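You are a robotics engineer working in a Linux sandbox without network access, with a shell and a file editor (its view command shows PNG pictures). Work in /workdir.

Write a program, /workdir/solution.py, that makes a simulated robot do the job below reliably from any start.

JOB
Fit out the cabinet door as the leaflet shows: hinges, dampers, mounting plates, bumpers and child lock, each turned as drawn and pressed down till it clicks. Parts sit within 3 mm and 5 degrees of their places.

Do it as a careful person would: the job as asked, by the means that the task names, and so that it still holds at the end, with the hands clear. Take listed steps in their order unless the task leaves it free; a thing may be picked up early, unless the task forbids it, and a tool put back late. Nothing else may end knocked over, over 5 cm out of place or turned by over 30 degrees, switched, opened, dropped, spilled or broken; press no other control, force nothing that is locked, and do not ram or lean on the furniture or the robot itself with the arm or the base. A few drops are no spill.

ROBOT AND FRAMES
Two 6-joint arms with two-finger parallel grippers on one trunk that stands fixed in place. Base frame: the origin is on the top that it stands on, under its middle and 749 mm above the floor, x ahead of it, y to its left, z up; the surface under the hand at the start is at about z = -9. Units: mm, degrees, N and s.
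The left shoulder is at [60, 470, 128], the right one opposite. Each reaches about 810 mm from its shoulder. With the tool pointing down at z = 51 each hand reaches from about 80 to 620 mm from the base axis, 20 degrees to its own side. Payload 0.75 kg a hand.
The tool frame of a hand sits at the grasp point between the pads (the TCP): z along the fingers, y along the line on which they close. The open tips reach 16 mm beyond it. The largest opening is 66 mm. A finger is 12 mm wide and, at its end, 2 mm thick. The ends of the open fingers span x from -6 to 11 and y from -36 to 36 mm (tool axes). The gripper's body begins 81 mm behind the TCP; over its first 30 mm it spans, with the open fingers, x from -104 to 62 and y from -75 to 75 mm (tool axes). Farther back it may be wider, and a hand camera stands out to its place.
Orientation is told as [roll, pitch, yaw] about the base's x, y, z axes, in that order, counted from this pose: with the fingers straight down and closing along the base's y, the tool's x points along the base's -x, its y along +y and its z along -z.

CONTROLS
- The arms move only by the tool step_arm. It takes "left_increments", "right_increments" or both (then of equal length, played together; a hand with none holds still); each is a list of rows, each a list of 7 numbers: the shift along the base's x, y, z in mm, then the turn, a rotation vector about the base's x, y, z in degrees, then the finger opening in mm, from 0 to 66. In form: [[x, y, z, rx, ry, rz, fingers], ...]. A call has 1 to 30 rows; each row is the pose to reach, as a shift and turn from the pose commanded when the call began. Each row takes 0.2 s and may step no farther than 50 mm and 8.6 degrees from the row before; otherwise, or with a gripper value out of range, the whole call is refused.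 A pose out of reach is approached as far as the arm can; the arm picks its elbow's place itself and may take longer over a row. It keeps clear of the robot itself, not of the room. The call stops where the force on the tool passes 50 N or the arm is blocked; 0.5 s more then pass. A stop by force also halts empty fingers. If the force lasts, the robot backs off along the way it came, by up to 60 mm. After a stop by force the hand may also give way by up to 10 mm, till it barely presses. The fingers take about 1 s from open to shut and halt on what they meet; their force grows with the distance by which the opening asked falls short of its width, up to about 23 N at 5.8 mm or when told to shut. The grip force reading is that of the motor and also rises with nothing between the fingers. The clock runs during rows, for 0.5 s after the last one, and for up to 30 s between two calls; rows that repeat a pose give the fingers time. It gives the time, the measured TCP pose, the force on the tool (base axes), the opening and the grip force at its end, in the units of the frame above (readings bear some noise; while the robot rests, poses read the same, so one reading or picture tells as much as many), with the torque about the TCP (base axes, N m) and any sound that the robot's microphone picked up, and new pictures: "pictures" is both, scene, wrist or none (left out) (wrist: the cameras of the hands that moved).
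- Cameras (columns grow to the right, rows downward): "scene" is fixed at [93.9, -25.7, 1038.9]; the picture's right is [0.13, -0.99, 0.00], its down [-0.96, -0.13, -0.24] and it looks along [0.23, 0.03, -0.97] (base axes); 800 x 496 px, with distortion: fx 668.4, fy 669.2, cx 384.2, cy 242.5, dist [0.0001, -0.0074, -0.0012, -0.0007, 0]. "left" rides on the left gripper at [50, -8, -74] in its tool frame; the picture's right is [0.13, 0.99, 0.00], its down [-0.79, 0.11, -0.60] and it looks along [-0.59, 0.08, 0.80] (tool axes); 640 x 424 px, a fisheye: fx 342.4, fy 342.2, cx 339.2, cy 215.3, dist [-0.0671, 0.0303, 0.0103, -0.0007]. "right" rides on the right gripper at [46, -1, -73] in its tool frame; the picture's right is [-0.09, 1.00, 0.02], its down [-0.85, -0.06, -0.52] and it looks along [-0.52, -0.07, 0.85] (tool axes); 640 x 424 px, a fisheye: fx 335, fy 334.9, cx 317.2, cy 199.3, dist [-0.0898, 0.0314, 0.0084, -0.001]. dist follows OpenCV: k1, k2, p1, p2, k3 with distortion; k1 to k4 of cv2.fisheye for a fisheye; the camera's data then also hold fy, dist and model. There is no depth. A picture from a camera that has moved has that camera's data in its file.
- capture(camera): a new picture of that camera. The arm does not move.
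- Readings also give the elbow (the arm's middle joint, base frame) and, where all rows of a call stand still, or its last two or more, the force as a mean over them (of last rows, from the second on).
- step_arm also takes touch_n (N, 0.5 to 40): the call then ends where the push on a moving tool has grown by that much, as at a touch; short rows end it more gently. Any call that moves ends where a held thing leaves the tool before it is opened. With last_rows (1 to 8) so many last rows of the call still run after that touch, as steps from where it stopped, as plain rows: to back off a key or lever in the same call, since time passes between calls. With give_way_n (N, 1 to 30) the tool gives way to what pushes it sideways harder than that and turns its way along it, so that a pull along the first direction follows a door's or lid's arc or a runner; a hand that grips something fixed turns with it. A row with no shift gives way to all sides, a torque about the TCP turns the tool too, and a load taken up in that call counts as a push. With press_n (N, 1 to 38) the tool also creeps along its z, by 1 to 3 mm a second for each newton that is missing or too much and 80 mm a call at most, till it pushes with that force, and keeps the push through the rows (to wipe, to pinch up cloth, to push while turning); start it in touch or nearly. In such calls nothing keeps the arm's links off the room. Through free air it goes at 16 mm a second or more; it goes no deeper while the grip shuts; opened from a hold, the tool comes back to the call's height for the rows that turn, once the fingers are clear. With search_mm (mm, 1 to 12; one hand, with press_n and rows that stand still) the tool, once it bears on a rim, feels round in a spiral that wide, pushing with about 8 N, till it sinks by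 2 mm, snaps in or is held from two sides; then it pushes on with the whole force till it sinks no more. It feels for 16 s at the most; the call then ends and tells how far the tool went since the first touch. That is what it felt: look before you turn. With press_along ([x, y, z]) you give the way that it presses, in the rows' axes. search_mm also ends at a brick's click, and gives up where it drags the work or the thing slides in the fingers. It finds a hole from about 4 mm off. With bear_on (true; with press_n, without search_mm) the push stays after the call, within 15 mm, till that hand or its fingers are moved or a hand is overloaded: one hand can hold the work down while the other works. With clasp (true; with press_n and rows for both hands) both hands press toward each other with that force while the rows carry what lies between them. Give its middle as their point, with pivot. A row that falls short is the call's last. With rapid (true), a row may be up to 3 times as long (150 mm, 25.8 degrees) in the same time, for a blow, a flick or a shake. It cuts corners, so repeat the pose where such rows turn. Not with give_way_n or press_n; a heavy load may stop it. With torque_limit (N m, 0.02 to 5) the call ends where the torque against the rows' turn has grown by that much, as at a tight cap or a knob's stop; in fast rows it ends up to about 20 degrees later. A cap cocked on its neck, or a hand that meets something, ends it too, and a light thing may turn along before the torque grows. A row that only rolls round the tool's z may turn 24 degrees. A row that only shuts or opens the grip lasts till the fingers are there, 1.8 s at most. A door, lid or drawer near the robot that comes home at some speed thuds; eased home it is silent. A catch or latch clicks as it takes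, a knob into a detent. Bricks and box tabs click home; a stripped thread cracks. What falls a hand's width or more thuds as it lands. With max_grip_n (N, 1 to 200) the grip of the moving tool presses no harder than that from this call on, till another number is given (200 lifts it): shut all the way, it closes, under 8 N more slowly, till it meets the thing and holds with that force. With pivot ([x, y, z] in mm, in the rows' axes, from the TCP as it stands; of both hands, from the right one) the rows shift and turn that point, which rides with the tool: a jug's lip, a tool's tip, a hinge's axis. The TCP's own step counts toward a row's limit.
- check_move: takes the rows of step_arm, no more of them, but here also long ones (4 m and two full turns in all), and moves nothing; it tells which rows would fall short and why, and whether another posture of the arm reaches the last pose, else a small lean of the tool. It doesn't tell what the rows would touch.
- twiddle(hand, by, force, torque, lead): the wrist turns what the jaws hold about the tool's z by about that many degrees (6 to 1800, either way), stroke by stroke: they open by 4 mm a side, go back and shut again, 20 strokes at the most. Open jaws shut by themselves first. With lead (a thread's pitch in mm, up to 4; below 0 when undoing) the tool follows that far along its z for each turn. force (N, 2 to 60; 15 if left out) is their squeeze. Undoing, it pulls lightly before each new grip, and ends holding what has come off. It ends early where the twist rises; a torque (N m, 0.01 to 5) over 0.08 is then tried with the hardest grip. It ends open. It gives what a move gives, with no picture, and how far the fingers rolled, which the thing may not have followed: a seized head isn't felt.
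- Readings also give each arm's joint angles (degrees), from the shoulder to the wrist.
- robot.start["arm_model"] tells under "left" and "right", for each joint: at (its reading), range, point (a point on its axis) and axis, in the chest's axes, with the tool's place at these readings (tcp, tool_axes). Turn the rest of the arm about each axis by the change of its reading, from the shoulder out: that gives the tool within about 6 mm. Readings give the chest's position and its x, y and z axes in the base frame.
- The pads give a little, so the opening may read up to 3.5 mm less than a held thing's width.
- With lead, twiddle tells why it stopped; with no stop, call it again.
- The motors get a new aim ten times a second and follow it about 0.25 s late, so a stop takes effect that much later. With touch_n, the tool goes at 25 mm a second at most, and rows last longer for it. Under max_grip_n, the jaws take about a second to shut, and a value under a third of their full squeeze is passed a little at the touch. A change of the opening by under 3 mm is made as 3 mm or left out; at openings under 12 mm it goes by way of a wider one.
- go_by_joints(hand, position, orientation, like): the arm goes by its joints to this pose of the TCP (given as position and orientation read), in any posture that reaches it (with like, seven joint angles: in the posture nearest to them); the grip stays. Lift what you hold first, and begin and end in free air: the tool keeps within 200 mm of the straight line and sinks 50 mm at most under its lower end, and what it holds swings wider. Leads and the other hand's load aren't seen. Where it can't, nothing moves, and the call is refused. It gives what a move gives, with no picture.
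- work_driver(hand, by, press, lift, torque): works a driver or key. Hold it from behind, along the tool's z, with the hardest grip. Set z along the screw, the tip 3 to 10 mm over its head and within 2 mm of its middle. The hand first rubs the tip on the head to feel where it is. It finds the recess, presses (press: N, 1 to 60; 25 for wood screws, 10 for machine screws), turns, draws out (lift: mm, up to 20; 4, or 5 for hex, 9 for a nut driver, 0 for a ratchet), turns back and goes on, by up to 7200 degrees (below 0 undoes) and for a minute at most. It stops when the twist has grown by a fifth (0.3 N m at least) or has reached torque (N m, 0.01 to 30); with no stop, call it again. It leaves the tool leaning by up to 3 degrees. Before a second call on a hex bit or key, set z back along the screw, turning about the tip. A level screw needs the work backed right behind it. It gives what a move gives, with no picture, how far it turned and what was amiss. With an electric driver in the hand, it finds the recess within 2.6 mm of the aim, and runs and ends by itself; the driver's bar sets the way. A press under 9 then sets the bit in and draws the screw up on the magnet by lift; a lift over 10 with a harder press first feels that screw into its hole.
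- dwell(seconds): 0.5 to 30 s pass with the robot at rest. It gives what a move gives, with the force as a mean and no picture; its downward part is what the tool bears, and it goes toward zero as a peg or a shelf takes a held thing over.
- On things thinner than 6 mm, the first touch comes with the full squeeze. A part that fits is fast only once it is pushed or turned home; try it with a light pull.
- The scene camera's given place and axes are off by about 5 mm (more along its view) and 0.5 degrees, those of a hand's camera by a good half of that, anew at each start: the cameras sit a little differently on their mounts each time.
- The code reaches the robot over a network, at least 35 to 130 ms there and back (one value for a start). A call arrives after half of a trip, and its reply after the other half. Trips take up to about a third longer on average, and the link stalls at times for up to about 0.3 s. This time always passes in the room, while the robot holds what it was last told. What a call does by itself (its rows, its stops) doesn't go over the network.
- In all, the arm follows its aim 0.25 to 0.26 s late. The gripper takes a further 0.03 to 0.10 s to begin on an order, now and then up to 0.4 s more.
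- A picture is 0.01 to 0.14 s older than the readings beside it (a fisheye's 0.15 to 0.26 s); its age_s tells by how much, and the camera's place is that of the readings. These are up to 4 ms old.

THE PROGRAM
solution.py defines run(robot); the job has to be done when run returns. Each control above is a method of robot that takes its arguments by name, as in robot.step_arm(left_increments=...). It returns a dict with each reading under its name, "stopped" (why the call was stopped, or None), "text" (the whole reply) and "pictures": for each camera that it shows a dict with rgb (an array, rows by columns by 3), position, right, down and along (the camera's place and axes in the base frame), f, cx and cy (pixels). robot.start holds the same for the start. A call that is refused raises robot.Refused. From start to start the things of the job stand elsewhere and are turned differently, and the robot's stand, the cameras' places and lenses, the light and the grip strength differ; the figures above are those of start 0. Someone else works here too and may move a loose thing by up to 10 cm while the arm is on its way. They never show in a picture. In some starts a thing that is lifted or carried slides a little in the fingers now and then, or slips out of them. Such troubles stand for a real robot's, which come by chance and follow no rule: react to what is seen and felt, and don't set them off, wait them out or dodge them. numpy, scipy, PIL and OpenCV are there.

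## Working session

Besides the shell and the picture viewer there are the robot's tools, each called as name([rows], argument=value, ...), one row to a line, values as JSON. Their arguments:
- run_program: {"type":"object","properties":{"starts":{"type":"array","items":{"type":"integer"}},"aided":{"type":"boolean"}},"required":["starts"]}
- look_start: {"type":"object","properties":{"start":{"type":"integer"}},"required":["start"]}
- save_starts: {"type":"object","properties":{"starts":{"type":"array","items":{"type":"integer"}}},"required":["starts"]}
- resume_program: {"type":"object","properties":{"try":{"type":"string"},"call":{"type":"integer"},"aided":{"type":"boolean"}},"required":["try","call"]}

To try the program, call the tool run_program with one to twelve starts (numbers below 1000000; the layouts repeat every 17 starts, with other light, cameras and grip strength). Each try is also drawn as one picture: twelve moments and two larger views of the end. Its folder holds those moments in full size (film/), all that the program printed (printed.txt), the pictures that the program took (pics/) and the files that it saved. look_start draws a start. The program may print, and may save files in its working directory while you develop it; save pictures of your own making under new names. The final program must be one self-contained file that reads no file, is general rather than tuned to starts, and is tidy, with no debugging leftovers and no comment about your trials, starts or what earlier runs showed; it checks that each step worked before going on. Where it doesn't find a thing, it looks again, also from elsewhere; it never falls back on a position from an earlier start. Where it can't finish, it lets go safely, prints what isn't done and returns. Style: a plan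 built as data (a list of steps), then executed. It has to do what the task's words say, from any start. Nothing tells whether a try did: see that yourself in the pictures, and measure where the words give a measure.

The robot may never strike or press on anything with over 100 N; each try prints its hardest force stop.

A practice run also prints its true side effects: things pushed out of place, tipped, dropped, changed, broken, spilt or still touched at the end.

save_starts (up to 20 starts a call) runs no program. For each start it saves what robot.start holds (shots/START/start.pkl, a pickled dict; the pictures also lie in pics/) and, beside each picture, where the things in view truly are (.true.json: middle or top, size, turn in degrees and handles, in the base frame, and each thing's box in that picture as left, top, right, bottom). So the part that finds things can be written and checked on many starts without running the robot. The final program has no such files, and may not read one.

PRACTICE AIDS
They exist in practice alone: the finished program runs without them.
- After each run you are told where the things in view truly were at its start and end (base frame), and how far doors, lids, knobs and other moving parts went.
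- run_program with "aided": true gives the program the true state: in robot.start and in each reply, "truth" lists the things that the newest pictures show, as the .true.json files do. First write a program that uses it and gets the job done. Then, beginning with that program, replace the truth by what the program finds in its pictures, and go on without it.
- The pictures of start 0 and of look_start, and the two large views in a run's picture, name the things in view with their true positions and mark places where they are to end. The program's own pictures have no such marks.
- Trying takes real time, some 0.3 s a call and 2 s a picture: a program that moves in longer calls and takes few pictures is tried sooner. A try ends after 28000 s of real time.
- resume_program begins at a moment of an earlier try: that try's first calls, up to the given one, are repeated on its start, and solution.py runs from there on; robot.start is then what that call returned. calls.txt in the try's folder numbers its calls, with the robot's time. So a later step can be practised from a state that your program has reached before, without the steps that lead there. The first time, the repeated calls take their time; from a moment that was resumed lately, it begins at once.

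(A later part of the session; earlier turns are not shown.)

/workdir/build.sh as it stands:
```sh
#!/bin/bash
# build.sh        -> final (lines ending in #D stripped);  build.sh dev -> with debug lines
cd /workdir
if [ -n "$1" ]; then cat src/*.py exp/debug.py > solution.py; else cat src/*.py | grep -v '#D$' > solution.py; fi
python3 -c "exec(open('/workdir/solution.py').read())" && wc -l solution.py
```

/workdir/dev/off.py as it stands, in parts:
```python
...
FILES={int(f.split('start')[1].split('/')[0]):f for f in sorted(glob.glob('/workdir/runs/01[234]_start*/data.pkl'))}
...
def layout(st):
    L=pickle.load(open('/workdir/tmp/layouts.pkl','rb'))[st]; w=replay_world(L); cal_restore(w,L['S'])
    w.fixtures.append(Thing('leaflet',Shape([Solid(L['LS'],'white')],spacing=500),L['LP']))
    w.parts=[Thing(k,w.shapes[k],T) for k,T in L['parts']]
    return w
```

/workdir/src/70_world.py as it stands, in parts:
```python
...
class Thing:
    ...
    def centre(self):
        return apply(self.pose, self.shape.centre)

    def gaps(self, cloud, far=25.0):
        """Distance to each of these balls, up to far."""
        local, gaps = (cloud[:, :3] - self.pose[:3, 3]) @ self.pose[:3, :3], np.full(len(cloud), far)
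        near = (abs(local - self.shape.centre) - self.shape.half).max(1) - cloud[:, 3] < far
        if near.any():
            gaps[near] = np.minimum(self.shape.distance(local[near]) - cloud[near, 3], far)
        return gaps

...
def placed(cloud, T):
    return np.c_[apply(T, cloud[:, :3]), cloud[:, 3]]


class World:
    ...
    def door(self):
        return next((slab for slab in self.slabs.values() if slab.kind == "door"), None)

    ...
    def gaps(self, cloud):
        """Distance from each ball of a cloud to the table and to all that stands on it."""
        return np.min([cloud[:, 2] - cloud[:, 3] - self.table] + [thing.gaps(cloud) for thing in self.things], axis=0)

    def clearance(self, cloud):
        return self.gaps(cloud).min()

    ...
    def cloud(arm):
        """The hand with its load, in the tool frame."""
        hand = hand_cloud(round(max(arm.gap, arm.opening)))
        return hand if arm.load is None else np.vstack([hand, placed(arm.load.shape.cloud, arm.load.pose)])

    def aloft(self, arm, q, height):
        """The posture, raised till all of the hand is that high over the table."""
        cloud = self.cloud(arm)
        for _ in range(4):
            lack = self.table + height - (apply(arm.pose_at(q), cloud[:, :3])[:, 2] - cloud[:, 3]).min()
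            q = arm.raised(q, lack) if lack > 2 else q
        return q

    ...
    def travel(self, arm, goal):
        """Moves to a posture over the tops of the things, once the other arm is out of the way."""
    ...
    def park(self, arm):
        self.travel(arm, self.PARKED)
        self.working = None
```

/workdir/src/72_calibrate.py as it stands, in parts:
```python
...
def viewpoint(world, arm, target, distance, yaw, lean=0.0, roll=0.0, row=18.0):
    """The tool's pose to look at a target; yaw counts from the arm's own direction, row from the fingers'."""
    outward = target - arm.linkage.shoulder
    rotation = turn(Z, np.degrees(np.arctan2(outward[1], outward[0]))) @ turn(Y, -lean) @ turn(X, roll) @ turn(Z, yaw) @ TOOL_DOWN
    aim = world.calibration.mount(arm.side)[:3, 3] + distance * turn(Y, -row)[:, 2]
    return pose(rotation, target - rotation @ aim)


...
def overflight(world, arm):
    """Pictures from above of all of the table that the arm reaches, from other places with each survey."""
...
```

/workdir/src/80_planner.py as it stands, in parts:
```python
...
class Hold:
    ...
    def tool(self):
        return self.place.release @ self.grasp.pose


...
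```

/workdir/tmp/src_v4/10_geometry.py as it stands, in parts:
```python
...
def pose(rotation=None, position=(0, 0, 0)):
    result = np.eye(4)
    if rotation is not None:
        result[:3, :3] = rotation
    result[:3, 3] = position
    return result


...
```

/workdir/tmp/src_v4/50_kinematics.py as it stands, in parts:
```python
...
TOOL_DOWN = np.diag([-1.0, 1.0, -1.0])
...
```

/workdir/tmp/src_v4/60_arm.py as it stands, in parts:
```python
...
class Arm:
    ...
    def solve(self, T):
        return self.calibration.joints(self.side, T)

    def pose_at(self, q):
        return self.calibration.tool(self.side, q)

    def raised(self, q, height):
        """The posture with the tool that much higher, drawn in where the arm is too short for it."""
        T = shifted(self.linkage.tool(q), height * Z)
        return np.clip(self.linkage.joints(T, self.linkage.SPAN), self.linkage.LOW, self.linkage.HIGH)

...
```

```bash
cd /workdir/dev && cat g2.py g3.py r2.py
```

```text
from off import *
from multiprocessing import Pool
def job(st):
    w=layout(st); out=['L%d'%(st%17)]
    for kind,seats in SEATS.items():
        for i in range(len(seats)):
            p=choose_part(w,kind,i); seat=seat_of(w,kind,i); t0=time.time()
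            with w.without(p):
                M=plan_moves(w,p,seat); hard=not M or M[0][0].cost>4
                if hard: M=plan_moves(w,p,seat,rough_grasps(w,p))
            if hard or len(M)>3 or max(h.cost for m in M for h in m)>4: out.append('   %s %.0fs %s'%(kind,time.time()-t0,describe(M) if M else 'NO PLAN'))
            p.pose=seat.pose; p.clicked=True
            h=plan_press(w,p,seat)
            if h.cost>4: out.append('   press %s %s'%(kind,show(h)))
    return '\n'.join(out)
if __name__=='__main__':
    with Pool() as p: print('\n'.join(p.map(job,[int(a) for a in sys.argv[1:]] or list(FILES),1)))
from off import *
from multiprocessing import Pool
def job(a):
    seed,kind,up=a; rng=np.random.default_rng(seed); st=rng.choice(list(FILES)); w=layout(st); sh=w.shapes[kind]
    for k,seats in SEATS.items():
        if k==kind: break
        for i in range(len(seats)):
            p=choose_part(w,k,i); p.pose=seat_of(w,k,i).pose; p.clicked=True
    i=rng.integers(COUNTS[kind]); p=choose_part(w,kind,i); seat=seat_of(w,kind,i); t0=time.time()
    with w.without(p):
        while True:
            xy=rng.uniform((170,-430),(480,430)); R=turn(Z,rng.uniform(0,360))@resting(up)
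            T=pose(R,np.r_[xy,w.floor(xy)-(sh.corners@R[2]).min()])
            if -.5<w.clearance(placed(sh.cloud,T))<.5 and np.linalg.norm(w.nearest_arm(T[:3,3]).linkage.shoulder[:2]-xy)<600: break
        p.pose=T; M=plan_moves(w,p,seat); hard=not M or M[0][0].cost>4
        if hard: M=plan_moves(w,p,seat,rough_grasps(w,p))
    worst=max([h.cost for m in M for h in m]+[0]); tilt=max([angle(h.tool[:3,2],-Z) for m in M for h in m]+[0])
    return 'L%d %s %s %.0fs n%d c%.1f t%.0f '%(st%17,kind,np.round(up,1),time.time()-t0,len(M),worst,tilt)+('NO PLAN %s seed %d'%(xy.round(),seed) if not M else describe(M) if worst>5 or len(M)>4 else '')
if __name__=='__main__':
    J=[(k,u) for k in RESTS for u in RESTS[k]]*2
    with Pool() as p: R=p.map(job,[(int(sys.argv[1])+i,*j) for i,j in enumerate(J)],1)
    n=len(R)//2
    for a,b in zip(R[:n],R[n:]): print(a,'  ||',b.split(']',1)[1])
from off import *
def kin(w):
    for a in w.arms:
        def follow(P,mm=40,learn=False,a=a):
            T=a.linkage.tool(P[-1]); a.reply={**a.reply,a.side+'_position':T[:3,3],a.side+'_orientation':Rotation.from_matrix(T[:3,:3]@TOOL_DOWN).as_euler('xyz',degrees=True),a.side+'_finger_gap':a.opening}
        a.follow=follow
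if __name__=='__main__':
    st=[s for s in FILES if s%17==10][0]; w=layout(st); kin(w); w.parts=[]; w.fixtures.pop()
    stances = [(300, 0, 10, 0), (250, 80, 0, 0), (270, 100, 30, 20), (230, 20, 25, 30),
               (340, -20, 35, 0), (230, -30, 20, -30), (270, -110, 30, -15), (250, -75, 0, 0)]
    for arm in w.arms:
        for stance in stances:
            for ahead in range(0, 120, 10):
                q = arm.solve(viewpoint(w, arm, w.door.pose[:3,3] + ahead * X, *stance))
                q = w.aloft(arm, arm.raised(q, 0), w.CRUISE + 15)
                c=w.clearance(placed(w.cloud(arm), arm.pose_at(q)))
                if c>= 25: break
            R=[]
            for h,b in ((122,0),(182,0),(122,1)):
                up,ac,dn=w.route(arm,q,h,b); R.append(min(w.clearance(placed(w.cloud(arm),arm.pose_at(p))) for p in ac))
            print(arm.side,stance,ahead,q.round(),round(c),np.round(R),arm.linkage.chain(q)[1][3].round()); arm.follow([q])
```

```bash
cd /workdir/dev && export OMP_NUM_THREADS=1 OPENBLAS_NUM_THREADS=1 && cat > r9.py <<'EOF'
from off import *
def kin(w,log):
    for a in w.arms:
        def follow(P,mm=40,learn=False,a=a):
            log.append((len(P),round(min(w.clearance(placed(w.cloud(a),a.pose_at(p))) for p in P))))
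            T=a.linkage.tool(P[-1]); a.reply={**a.reply,a.side+'_position':T[:3,3],a.side+'_orientation':Rotation.from_matrix(T[:3,:3]@TOOL_DOWN).as_euler('xyz',degrees=True),a.side+'_finger_gap':a.opening}
        a.follow=follow
stances = [(300, 0, 10, 0), (250, 80, 0, 0), (270, 100, 30, 20), (230, 20, 25, 30),
               (340, -20, 35, 0), (230, -30, 20, -30), (270, -110, 30, -15), (250, -75, 0, 0)]
for st in sorted(FILES,key=lambda s:s%17):
    w=layout(st); log=[]; kin(w,log); parts=w.parts; w.parts=[]; leaf=w.fixtures.pop(); out=[]
    for a in w.arms[::-1]: w.park(a)
    for arm in w.arms:
        for distance,yaw,lean,roll in stances:
            for share in np.linspace(0, 1, 11):
                q = arm.solve(viewpoint(w, arm, w.door.pose[:3,3] + share * 120 * X, distance, yaw, lean, (1 - share) * roll))
                q = w.aloft(arm, arm.raised(q, 0), w.CRUISE + 15)
                if w.clearance(placed(w.cloud(arm), arm.pose_at(q))) >= 25: break
            try: w.travel(arm,q); s='%d/%d'%log[-1]
            except Trouble as e: s='FAIL'
            lc=leaf.gaps(placed(w.cloud(arm), arm.pose_at(q))).min()
            out.append(('%.1f:'%share if share else '')+s+('!%d'%lc if lc<25 else ''))
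    w.fixtures.append(leaf); w.parts=parts; n=[]
    w.look=lambda a:None
    for k in range(3):
        w.surveys=[None]*k
        for arm in w.arms:
            try: n.append(len(overflight(w,arm)))
            except Trouble: n.append('FAIL')
    print('L%d'%(st%17),w.door.centre.round(),' '.join(o for o in out if ':' in o or 'F' in o or '!' in o or int(o.split('/')[1])<20),n,min(c for _,c in log),flush=True)
EOF
timeout 550 python3 r9.py
```

```text
Traceback (most recent call last):
  File "/workdir/dev/r9.py", line 19, in <module>
    try: w.travel(arm,q); s='%d/%d'%log[-1]
                                    ~~~^^^^
IndexError: list index out of range
```

```bash
cd /workdir/dev && cat off.py | head -70
```

```text
from lib import *
exec(open('/workdir/exp/common.py').read())
np.set_printoptions(precision=2, suppress=True, linewidth=170)
class Fake: pass
def replay_world(D):
    r=Fake(); r.start=D['start']; w=World(r); w.travel=lambda *a,**k:None
    return w
def replay_cal(D):
    w=replay_world(D); V={}
    for a in w.arms:
        it=iter(D['cal'][a.side]); w.look=lambda arm:w.posed(unpack(next(it)))
        V[a.side]=calibrate(w,a)
    return w,V
def report(w,D):
    c=w.calibration; E=np.array([c._error(x)@x.information@c._error(x) for x in c.sightings]); t=[t for t in D['truth'] if 'bored' in t['name']][0]
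    print(E.round().astype(int),'scale %.4f/%.4f'%(c['scale'][0],sum(t['size'][:2])/530),'table',c['table'],t['foot_top_z'][0],c[w.name_of(w.door)]-(t['centre'][:2]+[t['yaw']]))
FILES={int(f.split('start')[1].split('/')[0]):f for f in sorted(glob.glob('/workdir/runs/01[234]_start*/data.pkl'))}
def load(st):
    D=pickle.load(open(FILES[st],'rb')); w=replay_world(D); cal_restore(w,pickle.load(open(f"/workdir/tmp/cal_{start_key(D['start'])}.pkl",'rb'))[0])
    td=[t for t in D['truth'] if 'bored' in t['name']][0]; w.fix=w.door.pose@inverse(pose(turn(Z,td['yaw']),td['centre'][:2]+[td['foot_top_z'][0]]))
    V={h:[w.posed(unpack(d)) for d in D['over'][h]] for h in SIDES}
    return D,w,V
def load2(st):
    D=pickle.load(open(FILES[st],'rb')); w=replay_world(D); S,LP,LS=pickle.load(open(f"/workdir/tmp/cal2_{st}.pkl",'rb')); cal_restore(w,S)
    w.fixtures.append(Thing('leaflet',Shape([Solid(LS,'white')],spacing=500),LP))
    td=[t for t in D['truth'] if 'bored' in t['name']][0]
    A=[np.array(td['centre'][:2])]; B=[w.door.pose[:2,3]]
    for t in D['truth']:
        if 'board' in t['name']: A.append(np.array(t['centre'][:2])); B.append(min((s.pose[:2,3] for s in w.slabs.values()),key=lambda p:np.linalg.norm(p-A[-1])))
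    A=np.array(A)@[1,1j];B=np.array(B)@[1,1j]; r=((B-B.mean())*(A-A.mean()).conj()).sum(); r/=abs(r); d=B.mean()-r*A.mean()
    w.fix=pose(turn(Z,np.degrees(np.angle(r))),(d.real,d.imag,w.table-td['foot_top_z'][0]))
    return D,w,[w.posed(unpack(d)) for h in SIDES for d in D['over'][h]]
def layout(st):
    L=pickle.load(open('/workdir/tmp/layouts.pkl','rb'))[st]; w=replay_world(L); cal_restore(w,L['S'])
    w.fixtures.append(Thing('leaflet',Shape([Solid(L['LS'],'white')],spacing=500),L['LP']))
    w.parts=[Thing(k,w.shapes[k],T) for k,T in L['parts']]
    return w
```

```bash
cd /workdir/dev && export OMP_NUM_THREADS=1 OPENBLAS_NUM_THREADS=1 && sed -i 's/w=layout(st); log=\[\]/w=layout(st); del w.travel; log=[]/' r9.py && timeout 550 python3 r9.py
```

```text
L0 [344.  56.   3.]  [16, 16, 15, 14, 15, 16] 12
L1 [327.  46.   5.]  [16, 16, 15, 14, 16, 16] 25
L2 [274. -41.   2.] 0.1:1/25 0.3:1/25 0.1:1/25 [16, 15, 15, 14, 16, 15] 16
L3 [314.  40.   5.] 0.1:1/25 [16, 16, 15, 14, 16, 16] 16
L4 [313.  13.   5.] 0.1:1/25 0.1:1/25 [16, 16, 15, 14, 16, 16] 25
L5 [382.  37.   6.]  [16, 16, 15, 14, 16, 16] 25
L6 [359.  89.   5.]  [16, 16, 15, 14, 16, 16] 25
L7 [347.  50.   2.]  [16, 16, 15, 14, 16, 16] 25
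L8 [380.  71.   5.]  [16, 16, 15, 14, 16, 16] 25
L9 [331.  40.   3.]  [16, 16, 15, 14, 16, 16] 25
L10 [191.  25.  11.] 0.4:1/25 0.4:1/25 [15, 15, 15, 13, 15, 15] 23
L11 [293.  25.   3.] 0.2:1/25 [16, 15, 15, 14, 16, 15] 12
L12 [397.  63.   6.]  [16, 16, 15, 14, 16, 16] 25
L13 [392. 103.  10.]  [16, 16, 15, 14, 16, 16] 25
L14 [290.  44.  10.] 0.2:1/25 [15, 15, 15, 14, 16, 15] 25
L15 [343.  21.   4.]  [16, 16, 15, 14, 16, 16] 25
L16 [329.  81.  13.]  [16, 15, 15, 14, 16, 15] 25
```

```bash
cd /workdir && ls tmp/USE_CACHE 2>/dev/null; cp -r src tmp/src_v5 && ./build.sh dev && cd dev && export OMP_NUM_THREADS=1 OPENBLAS_NUM_THREADS=1 && timeout 570 python3 g2.py
```

```text
2365 solution.py
L7
L0
   bumper 7s R14 (326,-340)up+0+1+0 t51v o2 c5.8 > SEAT t40^ o7 c1.1
L1
   bumper 11s R~17 (414,-100)up+0+1+0 t14^ o7 c1.5 > (323,45)up+0+1+0 t2 o7 c1.6 | L13 t49v o7 c2.6 > SEAT t40^ o7 c1.5
L2
L3
L4
L5
L6
L8
   bumper 8s L15 (365,215)up+0+1+0 t42v o7 c5.3 > SEAT t50^ o7 c2.1
   bumper 37s R~14 (346,-177)up+0+1+1 t0 o7 c2.5 > (305,-213)up+0+1+0 t38^ o7 c2.7 | R15 t49v o7 c2.0 > SEAT t40^ o7 c1.1
   lock 7s R~43 (299,-349)up+0+1+0 t0 o7 c1.7 > (298,-200)up+0+1+0 t0 o7 c1.5 | R49 t49v o7 c1.7 > SEAT t40^ o7 c1.1
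L9
   damper 9s L~28 (207,425)up+0+1+0 t0 o7 c2.9 > (330,45)up+0+1+0 t1 o7 c1.4 | R24 t49v o7 c1.8 > (331,40)up+0+0+1 t40^ o7 c0.8 | L24 t9^ o7 c0.2 > SEAT t9^ o7 c0.2
   bumper 15s R14 (221,236)up+0+1+0 t43v o3 c8.5 > SEAT t50^ o7 c3.0
   bumper 16s R~18 (230,-240)up+0+1+0 t20^ o7 c1.7 > (330,40)up+0+1+0 t17^ o7 c1.6 | R14 t49v o7 c2.4 > SEAT t40^ o7 c1.2
L10
   bumper 14s L~10 (237,409)up+0+1+0 t14^ o7 c3.5 > (349,2)up+0+1+0 t4 o7 c2.3 | R13 t49v o7 c2.6 > SEAT t40^ o7 c1.6
L11
L12
   bumper 19s R~11 (325,-127)up+0+1+0 t14^ o7 c2.7 > (149,-19)up+0+1+0 t5 o7 c2.9 | R14 t49v o7 c2.3 > SEAT t40^ o7 c1.1
L13
L14
L15
   bumper 35s R~17 (406,-225)up+0+1+0 t21 o4 c3.4 > (344,20)up+0+1+0 t19 o7 c2.5 | R15 t49v o7 c2.1 > SEAT t40^ o7 c1.0
L16
   hinge 5s R~13 (440,-139)up-1-1+0 t0 o7 c1.5 > (357,80)up+0-1+0 t45v o7 c2.7 | L18 t39v o7 c1.3 > SEAT t39^ o7 c0.8
```

run_program(starts=[170,187,180,197,171,178,179,186], aided=true)

```text
start 170: the program ran to its end; ended at 3639 s after 2137 calls; force stops 0; side effects: none; picture: runs/024_start170/film.png
truly, at the start (base frame, mm): bored cabinet door middle [350.0, 55.0, 2.0], turned -88.0 degrees; cup hinge middle [399.0, 335.0, 45.0], turned -104.0 degrees; cup hinge middle [445.0, -239.0, 45.0], turned -90.0 degrees; hinge damper middle [326.0, 237.0, 0.0], turned 165.0 degrees; hinge damper middle [437.0, -120.0, 2.0], turned 83.0 degrees; mounting plate middle [348.0, 369.0, 43.0], turned 58.0 degrees; mounting plate middle [383.0, -257.0, 43.0], turned 88.0 degrees; door bumper middle [317.0, 462.0, -2.0], turned 54.0 degrees; door bumper middle [331.0, -342.0, -2.0], turned -40.0 degrees; child lock middle [218.0, -256.0, 5.0], turned -142.0 degrees; second hinge board middle [375.0, -239.0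, 10.0], turned -90.0 degrees; first hinge board middle [331.0, 351.0, 10.0], turned -104.0 degrees
truly, at the end (base frame, mm): bored cabinet door middle [350.0, 55.0, 2.0], turned -88.0 degrees; cup hinge middle [444.0, 153.0, 42.0], turned -88.0 degrees; cup hinge middle [452.0, -35.0, 42.0], turned -88.0 degrees; hinge damper middle [433.0, 152.0, 21.0], turned -87.0 degrees; hinge damper middle [440.0, -35.0, 21.0], turned -87.0 degrees; mounting plate middle [588.0, 252.0, 5.0], turned 6.0 degrees; mounting plate middle [383.0, -257.0, 43.0], turned 88.0 degrees; door bumper middle [331.0, -342.0, -2.0], turned -40.0 degrees; child lock middle [218.0, -256.0, 5.0], turned -142.0 degrees; first hinge board middle [331.0, 351.0, 10.0], turned -104.0 degrees; door leaflet middle [626.0, -29.0, 114.0], turned -82.0 degrees; second hinge board middle [375.0, -239.0, 10.0], turned -90.0 degrees
fit the second hinge: the hinge has slid in the fingers
fit the first mounting plate: the left arm stopped: stopped in row 6 (left hand): the held thing left the tool; the commanded pose is now the measured one
fit the first mounting plate: the plate has slipped out of the left hand
fit the first mounting plate: no plate is to be seen
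fit the first mounting plate: no plate is to be seen
fit the first mounting plate: no plate is to be seen
fit the first mounting plate: no plate is to be seen
ABORT

start 187: the program ran to its end; ended at 1790 s after 1221 calls; force stops 0; side effects: none; picture: runs/024_start187/film.png
truly, at the start (base frame, mm): bored cabinet door middle [350.0, 55.0, 2.0], turned -88.0 degrees; cup hinge middle [399.0, 335.0, 45.0], turned -104.0 degrees; cup hinge middle [445.0, -240.0, 45.0], turned -90.0 degrees; hinge damper middle [325.0, 235.0, 0.0], turned -164.0 degrees; hinge damper middle [423.0, -123.0, 0.0], turned -80.0 degrees; mounting plate middle [348.0, 369.0, 43.0], turned 58.0 degrees; mounting plate middle [383.0, -257.0, 43.0], turned 88.0 degrees; door bumper middle [317.0, 461.0, -2.0], turned 54.0 degrees; door bumper middle [331.0, -342.0, -2.0], turned -40.0 degrees; child lock middle [205.0, -243.0, 5.0], turned -87.0 degrees; first hinge board middle [331.0, 351.0, 10.0], turned -104.0 degrees; second hinge board middle [375.0, -239.0, 10.0], turned -90.0 degrees
truly, at the end (base frame, mm): bored cabinet door middle [350.0, 55.0, 2.0], turned -88.0 degrees; cup hinge middle [444.0, 153.0, 42.0], turned -88.0 degrees; cup hinge middle [452.0, -35.0, 42.0], turned -88.0 degrees; hinge damper middle [433.0, 152.0, 21.0], turned -87.0 degrees; hinge damper middle [440.0, -36.0, 21.0], turned -87.0 degrees; mounting plate middle [470.0, 154.0, 63.0], turned -88.0 degrees; mounting plate middle [478.0, -34.0, 63.0], turned -87.0 degrees; door bumper middle [242.0, 189.0, 14.0], turned 14.0 degrees; door bumper middle [253.0, -87.0, 14.0], turned -48.0 degrees; child lock middle [261.0, 51.0, 29.0], turned -88.0 degrees; first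 hinge board middle [331.0, 351.0, 10.0], turned -104.0 degrees; second hinge board middle [375.0, -239.0, 10.0], turned -90.0 degrees
fit the first hinge: the hinge has slid in the fingers
fit the second hinge: the hinge has slid in the fingers
The door is fitted out.

start 180: the program ran to its end; ended at 3606 s after 2264 calls; force stops 0; side effects: none; picture: runs/024_start180/film.png
truly, at the start (base frame, mm): bored cabinet door middle [194.0, 27.0, 9.0], turned -97.0 degrees; cup hinge middle [350.0, 311.0, 48.0], turned -94.0 degrees; cup hinge middle [315.0, -230.0, 48.0], turned -92.0 degrees; hinge damper middle [400.0, 224.0, 9.0], turned -22.0 degrees; hinge damper middle [188.0, -330.0, 9.0], turned 171.0 degrees; mounting plate middle [296.0, 335.0, 47.0], turned 74.0 degrees; mounting plate middle [246.0, -288.0, 47.0], turned 104.0 degrees; door bumper middle [243.0, 412.0, 6.0], turned -14.0 degrees; door bumper middle [371.0, -283.0, 6.0], turned 24.0 degrees; child lock middle [179.0, -264.0, 36.0], turned -92.0 degrees; first hinge board middle [286.0, 314.0, 16.0], turned -93.0 degrees; second hinge board middle [252.0, -228.0, 16.0], turned -92.0 degrees
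truly, at the end (base frame, mm): bored cabinet door middle [194.0, 27.0, 9.0], turned -97.0 degrees; cup hinge middle [293.0, 101.0, 45.0], turned -97.0 degrees; cup hinge middle [271.0, -69.0, 45.0], turned -97.0 degrees; hinge damper middle [283.0, 102.0, 26.0], turned -97.0 degrees; hinge damper middle [261.0, -68.0, 26.0], turned -98.0 degrees; mounting plate middle [317.0, 97.0, 65.0], turned -98.0 degrees; mounting plate middle [295.0, -72.0, 65.0], turned -97.0 degrees; door bumper middle [118.0, 164.0, 20.0], turned -81.0 degrees; door bumper middle [347.0, -6.0, 6.0], turned -149.0 degrees; child lock middle [179.0, -264.0, 36.0], turned -92.0 degrees; door leaflet middle [539.0, -18.0, 127.0], turned -95.0 degrees; second hinge board middle [252.0, -228.0, 16.0], turned -92.0 degrees; first hinge board middle [286.0, 314.0, 16.0], turned -93.0 degrees
fit the first bumper: no bumper is to be seen
fit the first bumper: no bumper is to be seen
fit the first bumper: no bumper is to be seen
ABORT

start 197: the program ran to its end; ended at 2300 s after 1536 calls; force stops 0; side effects: none; picture: runs/024_start197/film.png
truly, at the start (base frame, mm): bored cabinet door middle [194.0, 27.0, 9.0], turned -98.0 degrees; cup hinge middle [350.0, 311.0, 48.0], turned -94.0 degrees; cup hinge middle [315.0, -230.0, 48.0], turned -92.0 degrees; hinge damper middle [400.0, 224.0, 9.0], turned -22.0 degrees; hinge damper middle [188.0, -331.0, 9.0], turned 171.0 degrees; mounting plate middle [296.0, 335.0, 47.0], turned 74.0 degrees; mounting plate middle [245.0, -288.0, 47.0], turned 104.0 degrees; door bumper middle [244.0, 412.0, 6.0], turned -14.0 degrees; door bumper middle [371.0, -283.0, 6.0], turned 24.0 degrees; child lock middle [179.0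, -264.0, 36.0], turned -92.0 degrees; first hinge board middle [286.0, 314.0, 16.0], turned -93.0 degrees; second hinge board middle [252.0, -228.0, 16.0], turned -92.0 degrees
truly, at the end (base frame, mm): bored cabinet door middle [194.0, 27.0, 9.0], turned -98.0 degrees; cup hinge middle [294.0, 100.0, 45.0], turned -97.0 degrees; cup hinge middle [271.0, -69.0, 45.0], turned -98.0 degrees; hinge damper middle [283.0, 102.0, 26.0], turned -97.0 degrees; hinge damper middle [261.0, -68.0, 26.0], turned -98.0 degrees; mounting plate middle [317.0, 97.0, 65.0], turned -97.0 degrees; mounting plate middle [295.0, -72.0, 65.0], turned -98.0 degrees; door bumper middle [85.0, -84.0, 20.0], turned -21.0 degrees; door bumper middle [118.0, 164.0, 20.0], turned -52.0 degrees; child lock middle [114.0, 38.0, 33.0], turned -98.0 degrees; first hinge board middle [286.0, 314.0, 16.0], turned -93.0 degrees; second hinge board middle [247.0, -228.0, 16.0], turned -93.0 degrees
fit the second mounting plate: the plate does not meet the rim of its hole
fit the first bumper: the fingers missed the bumper
fit the second bumper: the bumper is not where it was
The door is fitted out.

start 171: the program ran to its end; ended at 1765 s after 1197 calls; force stops 0; side effects: none; picture: runs/024_start171/film.png
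truly, at the start (base frame, mm): bored cabinet door middle [333.0, 44.0, 3.0], turned 173.0 degrees; cup hinge middle [366.0, 329.0, 42.0], turned -98.0 degrees; cup hinge middle [374.0, -216.0, 42.0], turned -103.0 degrees; hinge damper middle [421.0, 306.0, 3.0], turned -108.0 degrees; hinge damper middle [318.0, -155.0, 21.0], turned -130.0 degrees; mounting plate middle [321.0, 375.0, 41.0], turned 80.0 degrees; mounting plate middle [304.0, -220.0, 41.0], turned 84.0 degrees; door bumper middle [276.0, 445.0, 1.0], turned 78.0 degrees; door bumper middle [419.0, -108.0, 0.0], turned -7.0 degrees; child lock middle [170.0, -235.0, 6.0], turned 65.0 degrees; second hinge board middle [313.0, -202.0, 10.0], turned -103.0 degrees; first hinge board middle [303.0, 338.0, 10.0], turned -98.0 degrees
truly, at the end (base frame, mm): bored cabinet door middle [336.0, 46.0, 3.0], turned 172.0 degrees; cup hinge middle [239.0, -30.0, 39.0], turned 172.0 degrees; cup hinge middle [408.0, -54.0, 39.0], turned 173.0 degrees; hinge damper middle [241.0, -20.0, 20.0], turned 173.0 degrees; hinge damper middle [409.0, -44.0, 20.0], turned 173.0 degrees; mounting plate middle [236.0, -54.0, 59.0], turned 171.0 degrees; mounting plate middle [404.0, -77.0, 59.0], turned 172.0 degrees; door bumper middle [472.0, 120.0, 14.0], turned -81.0 degrees; child lock middle [170.0, -235.0, 6.0], turned 65.0 degrees; first hinge board middle [303.0, 338.0, 10.0], turned -98.0 degrees; door leaflet middle [605.0, 39.0, 123.0], turned -93.0 degrees
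fit the second hinge: the hinge has slid in the fingers
fit the second damper: the damper is not where it was
fit the first bumper: the bumper does not go in
fit the first bumper: the bumper has slid in the fingers
fit the first bumper: the right arm stopped: stopped in row 5 (right hand): the held thing left the tool; the commanded pose is now the measured one
fit the first bumper: the right arm stopped: it does not get where it should
fit the first bumper: the right arm stopped: it does not get where it should
fit the first bumper: the right arm stopped: it does not get where it should
fit the first bumper: the right arm stopped: it does not get where it should
fit the first bumper: the right arm stopped: it does not get where it should
ABORT

start 178: the program ran to its end; ended at 3600 s after 2284 calls; force stops 0; side effects: none; picture: runs/024_start178/film.png
truly, at the start (base frame, mm): bored cabinet door middle [377.0, 76.0, 4.0], turned -179.0 degrees; cup hinge middle [396.0, 374.0, 48.0], turned -89.0 degrees; cup hinge middle [417.0, -232.0, 48.0], turned -96.0 degrees; hinge damper middle [463.0, 350.0, 5.0], turned -2.0 degrees; hinge damper middle [331.0, -370.0, 5.0], turned -99.0 degrees; mounting plate middle [349.0, 409.0, 46.0], turned 72.0 degrees; mounting plate middle [360.0, -245.0, 46.0], turned 69.0 degrees; door bumper middle [361.0, 220.0, 1.0], turned 74.0 degrees; door bumper middle [346.0, -172.0, 16.0], turned -175.0 degrees; child lock middle [288.0, -336.0, 7.0], turned -125.0 degrees; second hinge board middle [347.0, -224.0, 12.0], turned -96.0 degrees; door leaflet middle [644.0, 11.0, 117.0], turned -90.0 degrees; first hinge board middle [325.0, 373.0, 12.0], turned -89.0 degrees
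truly, at the end (base frame, mm): bored cabinet door middle [378.0, 76.0, 4.0], turned -179.0 degrees; cup hinge middle [285.0, -26.0, 45.0], turned -178.0 degrees; cup hinge middle [475.0, -21.0, 45.0], turned -178.0 degrees; hinge damper middle [475.0, -10.0, 24.0], turned -178.0 degrees; hinge damper middle [285.0, -14.0, 24.0], turned -179.0 degrees; mounting plate middle [476.0, -48.0, 66.0], turned -178.0 degrees; mounting plate middle [286.0, -52.0, 66.0], turned -179.0 degrees; door bumper middle [515.0, 183.0, 16.0], turned 95.0 degrees; door bumper middle [345.0, -172.0, 17.0], turned 140.0 degrees; child lock middle [288.0, -336.0, 7.0], turned -125.0 degrees; second hinge board middle [347.0, -224.0, 12.0], turned -96.0 degrees; door leaflet middle [644.0, 11.0, 117.0], turned -90.0 degrees; first hinge board middle [325.0, 373.0, 12.0], turned -89.0 degrees
fit the first mounting plate: the plate is not where it was
fit the second bumper: the fingers missed the bumper
fit the second bumper: the fingers missed the bumper
fit the second bumper: no bumper is to be seen
fit the second bumper: no bumper is to be seen
ABORT

start 179: the program ran to its end; ended at 1942 s after 1309 calls; force stops 0; side effects: none; picture: runs/024_start179/film.png
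truly, at the start (base frame, mm): bored cabinet door middle [334.0, 38.0, 2.0], turned -83.0 degrees; cup hinge middle [387.0, 347.0, 43.0], turned -75.0 degrees; cup hinge middle [420.0, -217.0, 43.0], turned -76.0 degrees; hinge damper middle [219.0, 421.0, 2.0], turned 66.0 degrees; hinge damper middle [463.0, -140.0, 2.0], turned -7.0 degrees; mounting plate middle [312.0, 387.0, 41.0], turned 100.0 degrees; mounting plate middle [358.0, -289.0, 41.0], turned 91.0 degrees; door bumper middle [225.0, 234.0, -2.0], turned -110.0 degrees; door bumper middle [232.0, -242.0, -2.0], turned 115.0 degrees; child lock middle [237.0, -325.0, 4.0], turned 89.0 degrees; second hinge board middle [355.0, -233.0, 9.0], turned -76.0 degrees; door leaflet middle [629.0, -6.0, 123.0], turned -85.0 degrees; first hinge board middle [322.0, 330.0, 9.0], turned -75.0 degrees
truly, at the end (base frame, mm): bored cabinet door middle [334.0, 38.0, 2.0], turned -83.0 degrees; cup hinge middle [417.0, 139.0, 40.0], turned -83.0 degrees; cup hinge middle [438.0, -41.0, 40.0], turned -83.0 degrees; hinge damper middle [406.0, 137.0, 20.0], turned -82.0 degrees; hinge damper middle [428.0, -42.0, 20.0], turned -83.0 degrees; mounting plate middle [442.0, 142.0, 61.0], turned -83.0 degrees; mounting plate middle [463.0, -38.0, 61.0], turned -83.0 degrees; door bumper middle [220.0, 157.0, 13.0], turned -79.0 degrees; door bumper middle [252.0, -106.0, 13.0], turned -32.0 degrees; child lock middle [249.0, 27.0, 27.0], turned -83.0 degrees; first hinge board middle [322.0, 330.0, 9.0], turned -75.0 degrees; second hinge board middle [355.0, -233.0, 9.0], turned -76.0 degrees
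fit the first damper: the left arm stopped: it does not get where it should
fit the second mounting plate: the plate has slid in the fingers
The door is fitted out.

start 186: the program ran to its end; ended at 2646 s after 1798 calls; force stops 0; side effects: none; picture: runs/024_start186/film.png
truly, at the start (base frame, mm): bored cabinet door middle [328.0, 83.0, 10.0], turned -180.0 degrees; cup hinge middle [369.0, 341.0, 51.0], turned -79.0 degrees; cup hinge middle [403.0, -126.0, 21.0], turned 29.0 degrees; hinge damper middle [304.0, 440.0, 12.0], turned -17.0 degrees; hinge damper middle [363.0, -321.0, 10.0], turned -17.0 degrees; mounting plate middle [315.0, 379.0, 49.0], turned 97.0 degrees; mounting plate middle [309.0, -241.0, 49.0], turned 114.0 degrees; door bumper middle [301.0, 228.0, 7.0], turned -93.0 degrees; door bumper middle [295.0, -320.0, 8.0], turned -155.0 degrees; child lock middle [220.0, -268.0, 38.0], turned -82.0 degrees; second hinge board middle [288.0, -219.0, 18.0], turned -82.0 degrees; door leaflet middle [582.0, -51.0, 123.0], turned -92.0 degrees; first hinge board middle [304.0, 332.0, 18.0], turned -82.0 degrees
truly, at the end (base frame, mm): bored cabinet door middle [328.0, 83.0, 10.0], turned -180.0 degrees; cup hinge middle [239.0, -10.0, 48.0], turned -180.0 degrees; cup hinge middle [417.0, -9.0, 48.0], turned 180.0 degrees; hinge damper middle [239.0, 0.0, 28.0], turned -180.0 degrees; hinge damper middle [417.0, 1.0, 28.0], turned -180.0 degrees; mounting plate middle [417.0, -34.0, 68.0], turned 180.0 degrees; mounting plate middle [239.0, -35.0, 68.0], turned -180.0 degrees; door bumper middle [458.0, 181.0, 21.0], turned 167.0 degrees; door bumper middle [196.0, 179.0, 21.0], turned -105.0 degrees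; child lock middle [327.0, 167.0, 36.0], turned -179.0 degrees; first hinge board middle [304.0, 332.0, 18.0], turned -82.0 degrees; second hinge board middle [287.0, -219.0, 18.0], turned -82.0 degrees
fit the first hinge: the hinge has slid in the fingers
fit the first bumper: the bumper does not go in
fit the child lock: the lock has slid in the fingers
fit the child lock: the lock has slid in the fingers
The door is fitted out.
```

```bash
cd /workdir && cat lg; grep -n "first mounting plate" runs/024_start170/log.txt; awk '/first mounting plate/,0' runs/024_start170/log.txt | cut -c1-250 | head -70
```

```text
#!/bin/bash
sed 's/{[dlr] [0-9][^}<:]*}//; s/\b[dlr] [01]\.[0-9][0-9]\/-\?[0-9]* [0-9.]* \?//g; s/  */ /g; s/\[ /[/g; s/-0\. /0 /g; s/\. / /g' /workdir/runs/$1/log.txt | grep '^ \?[0-9]' | cut -c1-${3:-170} | sed -n "${2:-1,\$}p"
107:1103  739 ===== fit the first mounting plate 
1103  739 ===== fit the first mounting plate 
1129  753 examine [340. 371.  43.] plate 4 2 0.48/50/85 up [0. 0. 1.] off [-0.1 -0.2  0.7 -0.6  0.3 -0.3] {d 0.71/109 1.2 l 0.66/298 0.2}
1129  753 plan L8 (346,367)up+0+0+1 t10^ o7 c0.2 > SEAT t10^ o7 c0.3 
1146  760 pick 0.53/16 [ 0.2  0.1 -0.   0.1  0.6  0.8] {d 0.79/27 0.9 l 0.74/83 0.6 d 0.77/24 0.5 l 0.70/78 0.6}
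1153  767   at [-1.1  0.8 -0.1  0.   0.   0.1] [0.7 0.2 3.4] 
1155  768   shut [-0.8  0.5  0.4  0.  -0.1 -0.1] [-0.5 -1.3  4. ] gap 7.3/7.7 
1159  772 load 0.68/22 [ 1.5  0.2 -1.4  0.2 -0.3  0.2] gap 7.3 {still 0.48/9}
1159  772 release L8  > SEAT t9^ o7 c0.3 
1168  774 TROUBLE the left arm stopped: stopped in row 6 (left hand): the held thing left the tool; the commanded pose is now the measured one {<heard: thud, thud>}
1172  778 TROUBLE the plate has slipped out of the left hand 
1327  885 examine [576. 276.  -3.] plate 4 2 0.00/0/0 up [0. 0. 1.] {d 0.80/764 r 0.77/393 l 0.73/377 d 0.65/58 0.4 l 0.81/117 0.2}
1364  900 examine [ 248. -576.   -3.] plate 4 2 0.00/0/0 up [0. 0. 1.] {d 0.56/15 2.0 r 0.77/46 0.3}
1407  916 examine [18. 68. -3.] plate 4 2 0.00/0/0 up [0. 0. 1.] {d 0.73/48 2.2 r 0.49/6 1.1}
1438  929 examine [ 366. -186.   22.] plate 4 2 0.00/0/0 up [0. 0. 1.] {d 0.81/264 0.8 r 0.73/275 0.4 l 0.56/25 1.0}
1464  943 examine [ 440. -238.   22.] plate 4 2 0.00/0/0 up [0. 0. 1.] {d 0.82/121 0.5 r 0.68/248 0.4 l 0.61/10 0.6}
1496  956 examine [307. 303.  22.] plate 4 2 0.00/0/0 up [0. 0. 1.] {d 0.74/233 0.6 l 0.69/289 0.8}
1520  969 examine [390. 337.  22.] plate 4 2 0.00/0/0 up [0. 0. 1.] {d 0.73/139 0.3 l 0.69/296 0.3}
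1551  982 examine [ 360. -264.   22.] plate 4 2 0.00/0/0 up [0. 0. 1.] {d 0.83/112 0.4 r 0.66/234 0.1}
1551  982 lacking ['plate'] 
1736 1101 examine [576. 276.  -3.] plate 4 2 0.00/0/0 up [0. 0. 1.] {d 0.80/694 r 0.62/247 l 0.73/371 d 0.66/61 1.1 l 0.80/118 0.3}
1767 1114 examine [ 476. -134.   -3.] plate 4 2 0.00/0/0 up [0. 0. 1.] {d 0.85/224 1.0 r 0.77/244 0.6}
1801 1129 examine [606. 522.  -3.] plate 4 2 0.00/0/0 up [0. 0. 1.] {d 0.45/4 0.4 l 0.73/66 0.5}
1833 1142 examine [ 564. -544.   -3.] plate 4 2 0.00/0/0 up [0. 0. 1.] {d 0.56/17 1.9 r 0.71/92 0.6}
1866 1155 examine [332. 456.  -3.] plate 4 2 0.00/0/0 up [0. 0. 1.] {d 0.70/46 2.6 l 0.70/255 0.4}
1899 1168 examine [366. -32.  13.] plate 4 2 0.00/0/0 up [0. 0. 1.] {d 0.87/564 0.6 r 0.73/139 0.3 l 0.69/71 0.8}
1935 1182 examine [560. 450.  -3.] plate 4 2 0.00/0/0 up [0. 0. 1.] {d 0.54/18 1.2 l 0.79/153 0.8}
1967 1195 examine [454.  -4.  19.] plate 4 2 0.00/0/0 up [0. 0. 1.] {d 0.86/441 0.4 r 0.73/99 0.1 l 0.60/25 0.6}
1967 1195 lacking ['plate'] 
2140 1313 examine [ 200. -576.   -3.] plate 4 2 0.00/0/0 up [0. 0. 1.] {d 0.80/716 r 0.70/317 l 0.71/360 d 0.47/8 2.9 r 0.70/30 0.4}
2166 1326 examine [ 270. -570.   -3.] plate 4 2 0.00/0/0 up [0. 0. 1.] {d 0.58/16 1.9 r 0.75/49 0.4}
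2202 1341 examine [432. 226.  -3.] plate 4 2 0.00/0/0 up [0. 0. 1.] {d 0.76/317 2.1 r 0.63/11 0.5 l 0.73/216 0.3}
2230 1353 examine [412. 436.  -3.] plate 4 2 0.00/0/0 up [0. 0. 1.] {d 0.67/83 0.4 l 0.71/274 0.4}
2265 1367 examine [390. -30.  13.] plate 4 2 0.00/0/0 up [0. 0. 1.] {d 0.87/527 1.0 r 0.77/139 0.7 l 0.64/40 0.6}
2292 1380 examine [ 224. -234.   -3.] plate 4 2 0.00/0/0 up [0. 0. 1.] {d 0.85/137 0.5 r 0.70/203 0.3}
2317 1393 examine [ 282. -134.   -3.] plate 4 2 0.00/0/0 up [0. 0. 1.] {d 0.90/416 0.6 r 0.80/233 0.4 l 0.83/19 0.5}
2353 1408 examine [520. 554.  -3.] plate 4 2 0.00/0/0 up [0. 0. 1.] {l 0.77/131 0.7}
2353 1408 lacking ['plate'] 
2353 1408 TROUBLE no plate is to be seen 
2505 1514 examine [ 412. -552.   -3.] plate 4 2 0.00/0/0 up [0. 0. 1.] {d 0.80/728 r 0.79/390 l 0.73/377 d 0.56/15 2.0 r 0.77/85 0.1}
2529 1526 examine [ 510. -554.   -3.] plate 4 2 0.00/0/0 up [0. 0. 1.] {d 0.54/15 1.6 r 0.75/100 0.7}
2555 1540 examine [ 438. -568.   -3.] plate 4 2 0.00/0/0 up [0. 0. 1.] {d 0.60/18 1.2 r 0.77/89 0.4}
2590 1554 examine [534. 566.  -3.] plate 4 2 0.00/0/0 up [0. 0. 1.] {l 0.74/114 0.6}
2612 1566 examine [528. 500.  -3.] plate 4 2 0.00/0/0 up [0. 0. 1.] {d 0.55/12 2.4 l 0.75/143 0.7}
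2646 1580 examine [ 312. -342.   -3.] plate 4 2 0.00/0/0 up [0. 0. 1.] {d 0.66/78 2.9 r 0.69/232 0.3 l 0.50/8 0.9}
2685 1596 examine [ 0. 70. -3.] plate 4 2 0.00/0/0 up [0. 0. 1.] {d 0.73/45 3.0}
2717 1611 examine [634. 450.  -3.] plate 4 2 0.00/0/0 up [0. 0. 1.] {l 0.81/52 0.6}
2717 1611 lacking ['plate'] 
2717 1611 TROUBLE no plate is to be seen 
2895 1728 examine [308. 220.  -3.] plate 4 2 0.36/4/1 up [ 0.8 -0.6  0. ] {d 0.79/674 r 0.61/237 l 0.75/394 d 0.78/394 0.6 r 0.68/16 3.3 l 0.65/197 0.3}
2933 1743 examine [ 494. -550.   -3.] plate 4 2 0.00/0/0 up [0. 0. 1.] {d 0.51/13 2.1 r 0.74/98 2.8}
2961 1756 examine [ 406. -136.   -3.] plate 4 2 0.00/0/0 up [0. 0. 1.] {d 0.89/354 0.7 r 0.76/258 1.1 l 0.52/8 0.8}
2988 1769 examine [ 364. -262.   22.] plate 4 2 0.00/0/0 up [0. 0. 1.] {d 0.80/160 0.9 r 0.67/255 0.4 l 0.56/15 0.6}
3030 1784 examine [576. 276.  -3.] plate 4 2 0.00/0/0 up [0. 0. 1.] {d 0.65/59 0.7 l 0.80/114 1.1}
3060 1797 examine [22. 70. -3.] plate 4 2 0.00/0/0 up [0. 0. 1.] {d 0.78/81 0.8}
3094 1811 examine [ 367. -186.   22.] plate 4 2 0.00/0/0 up [0. 0. 1.] {d 0.85/288 1.0 r 0.74/280 0.3 l 0.62/33 0.4}
3118 1823 examine [ 440. -238.   22.] plate 4 2 0.00/0/0 up [0. 0. 1.] {d 0.82/122 0.4 r 0.67/238 0.6 l 0.59/9 0.9}
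3118 1823 lacking ['plate'] 
3118 1823 TROUBLE no plate is to be seen 
3284 1938 examine [ 196. -576.   -3.] plate 4 2 0.00/0/0 up [0. 0. 1.] {d 0.81/715 r 0.72/335 l 0.69/342 d 0.48/9 1.9 r 0.77/34 0.8}
3308 1951 examine [ 268. -568.   -3.] plate 4 2 0.00/0/0 up [0. 0. 1.] {d 0.55/14 1.8 r 0.77/50 0.6}
3342 1965 examine [307. 303.  22.] plate 4 2 0.00/0/0 up [0. 0. 1.] {d 0.75/232 0.4 l 0.66/268 0.3}
3367 1978 examine [390. 337.  22.] plate 4 2 0.00/0/0 up [0. 0. 1.] {d 0.74/143 0.8 l 0.69/299 0.4}
3392 1991 examine [432. 226.  -3.] plate 4 2 0.00/0/0 up [0. 0. 1.] {d 0.77/335 1.3 r 0.60/11 1.1 l 0.74/239 0.4}
3423 2004 examine [ 474. -132.   -3.] plate 4 2 0.00/0/0 up [0. 0. 1.] {d 0.84/247 0.8 r 0.75/241 0.5 l 0.76/16 0.6}
3449 2017 examine [ 224. -234.   -3.] plate 4 2 0.00/0/0 up [0. 0. 1.] {d 0.85/136 0.6 r 0.68/188 0.2}
3473 2029 examine [386. -32.  13.] plate 4 2 0.00/0/0 up [0. 0. 1.] {d 0.87/529 0.7 r 0.78/143 0.4 l 0.65/41 1.0}
3473 2029 lacking ['plate'] 
3473 2029 TROUBLE no plate is to be seen 
3638 2137 examine [450. 180.  19.] plate 4 2 0.00/0/0 up [0. 0. 1.] {d 0.79/742 r 0.77/393 l 0.74/386 d 0.77/365 0.8 r 0.60/20 2.4 l 0.73/149 0.3}
```

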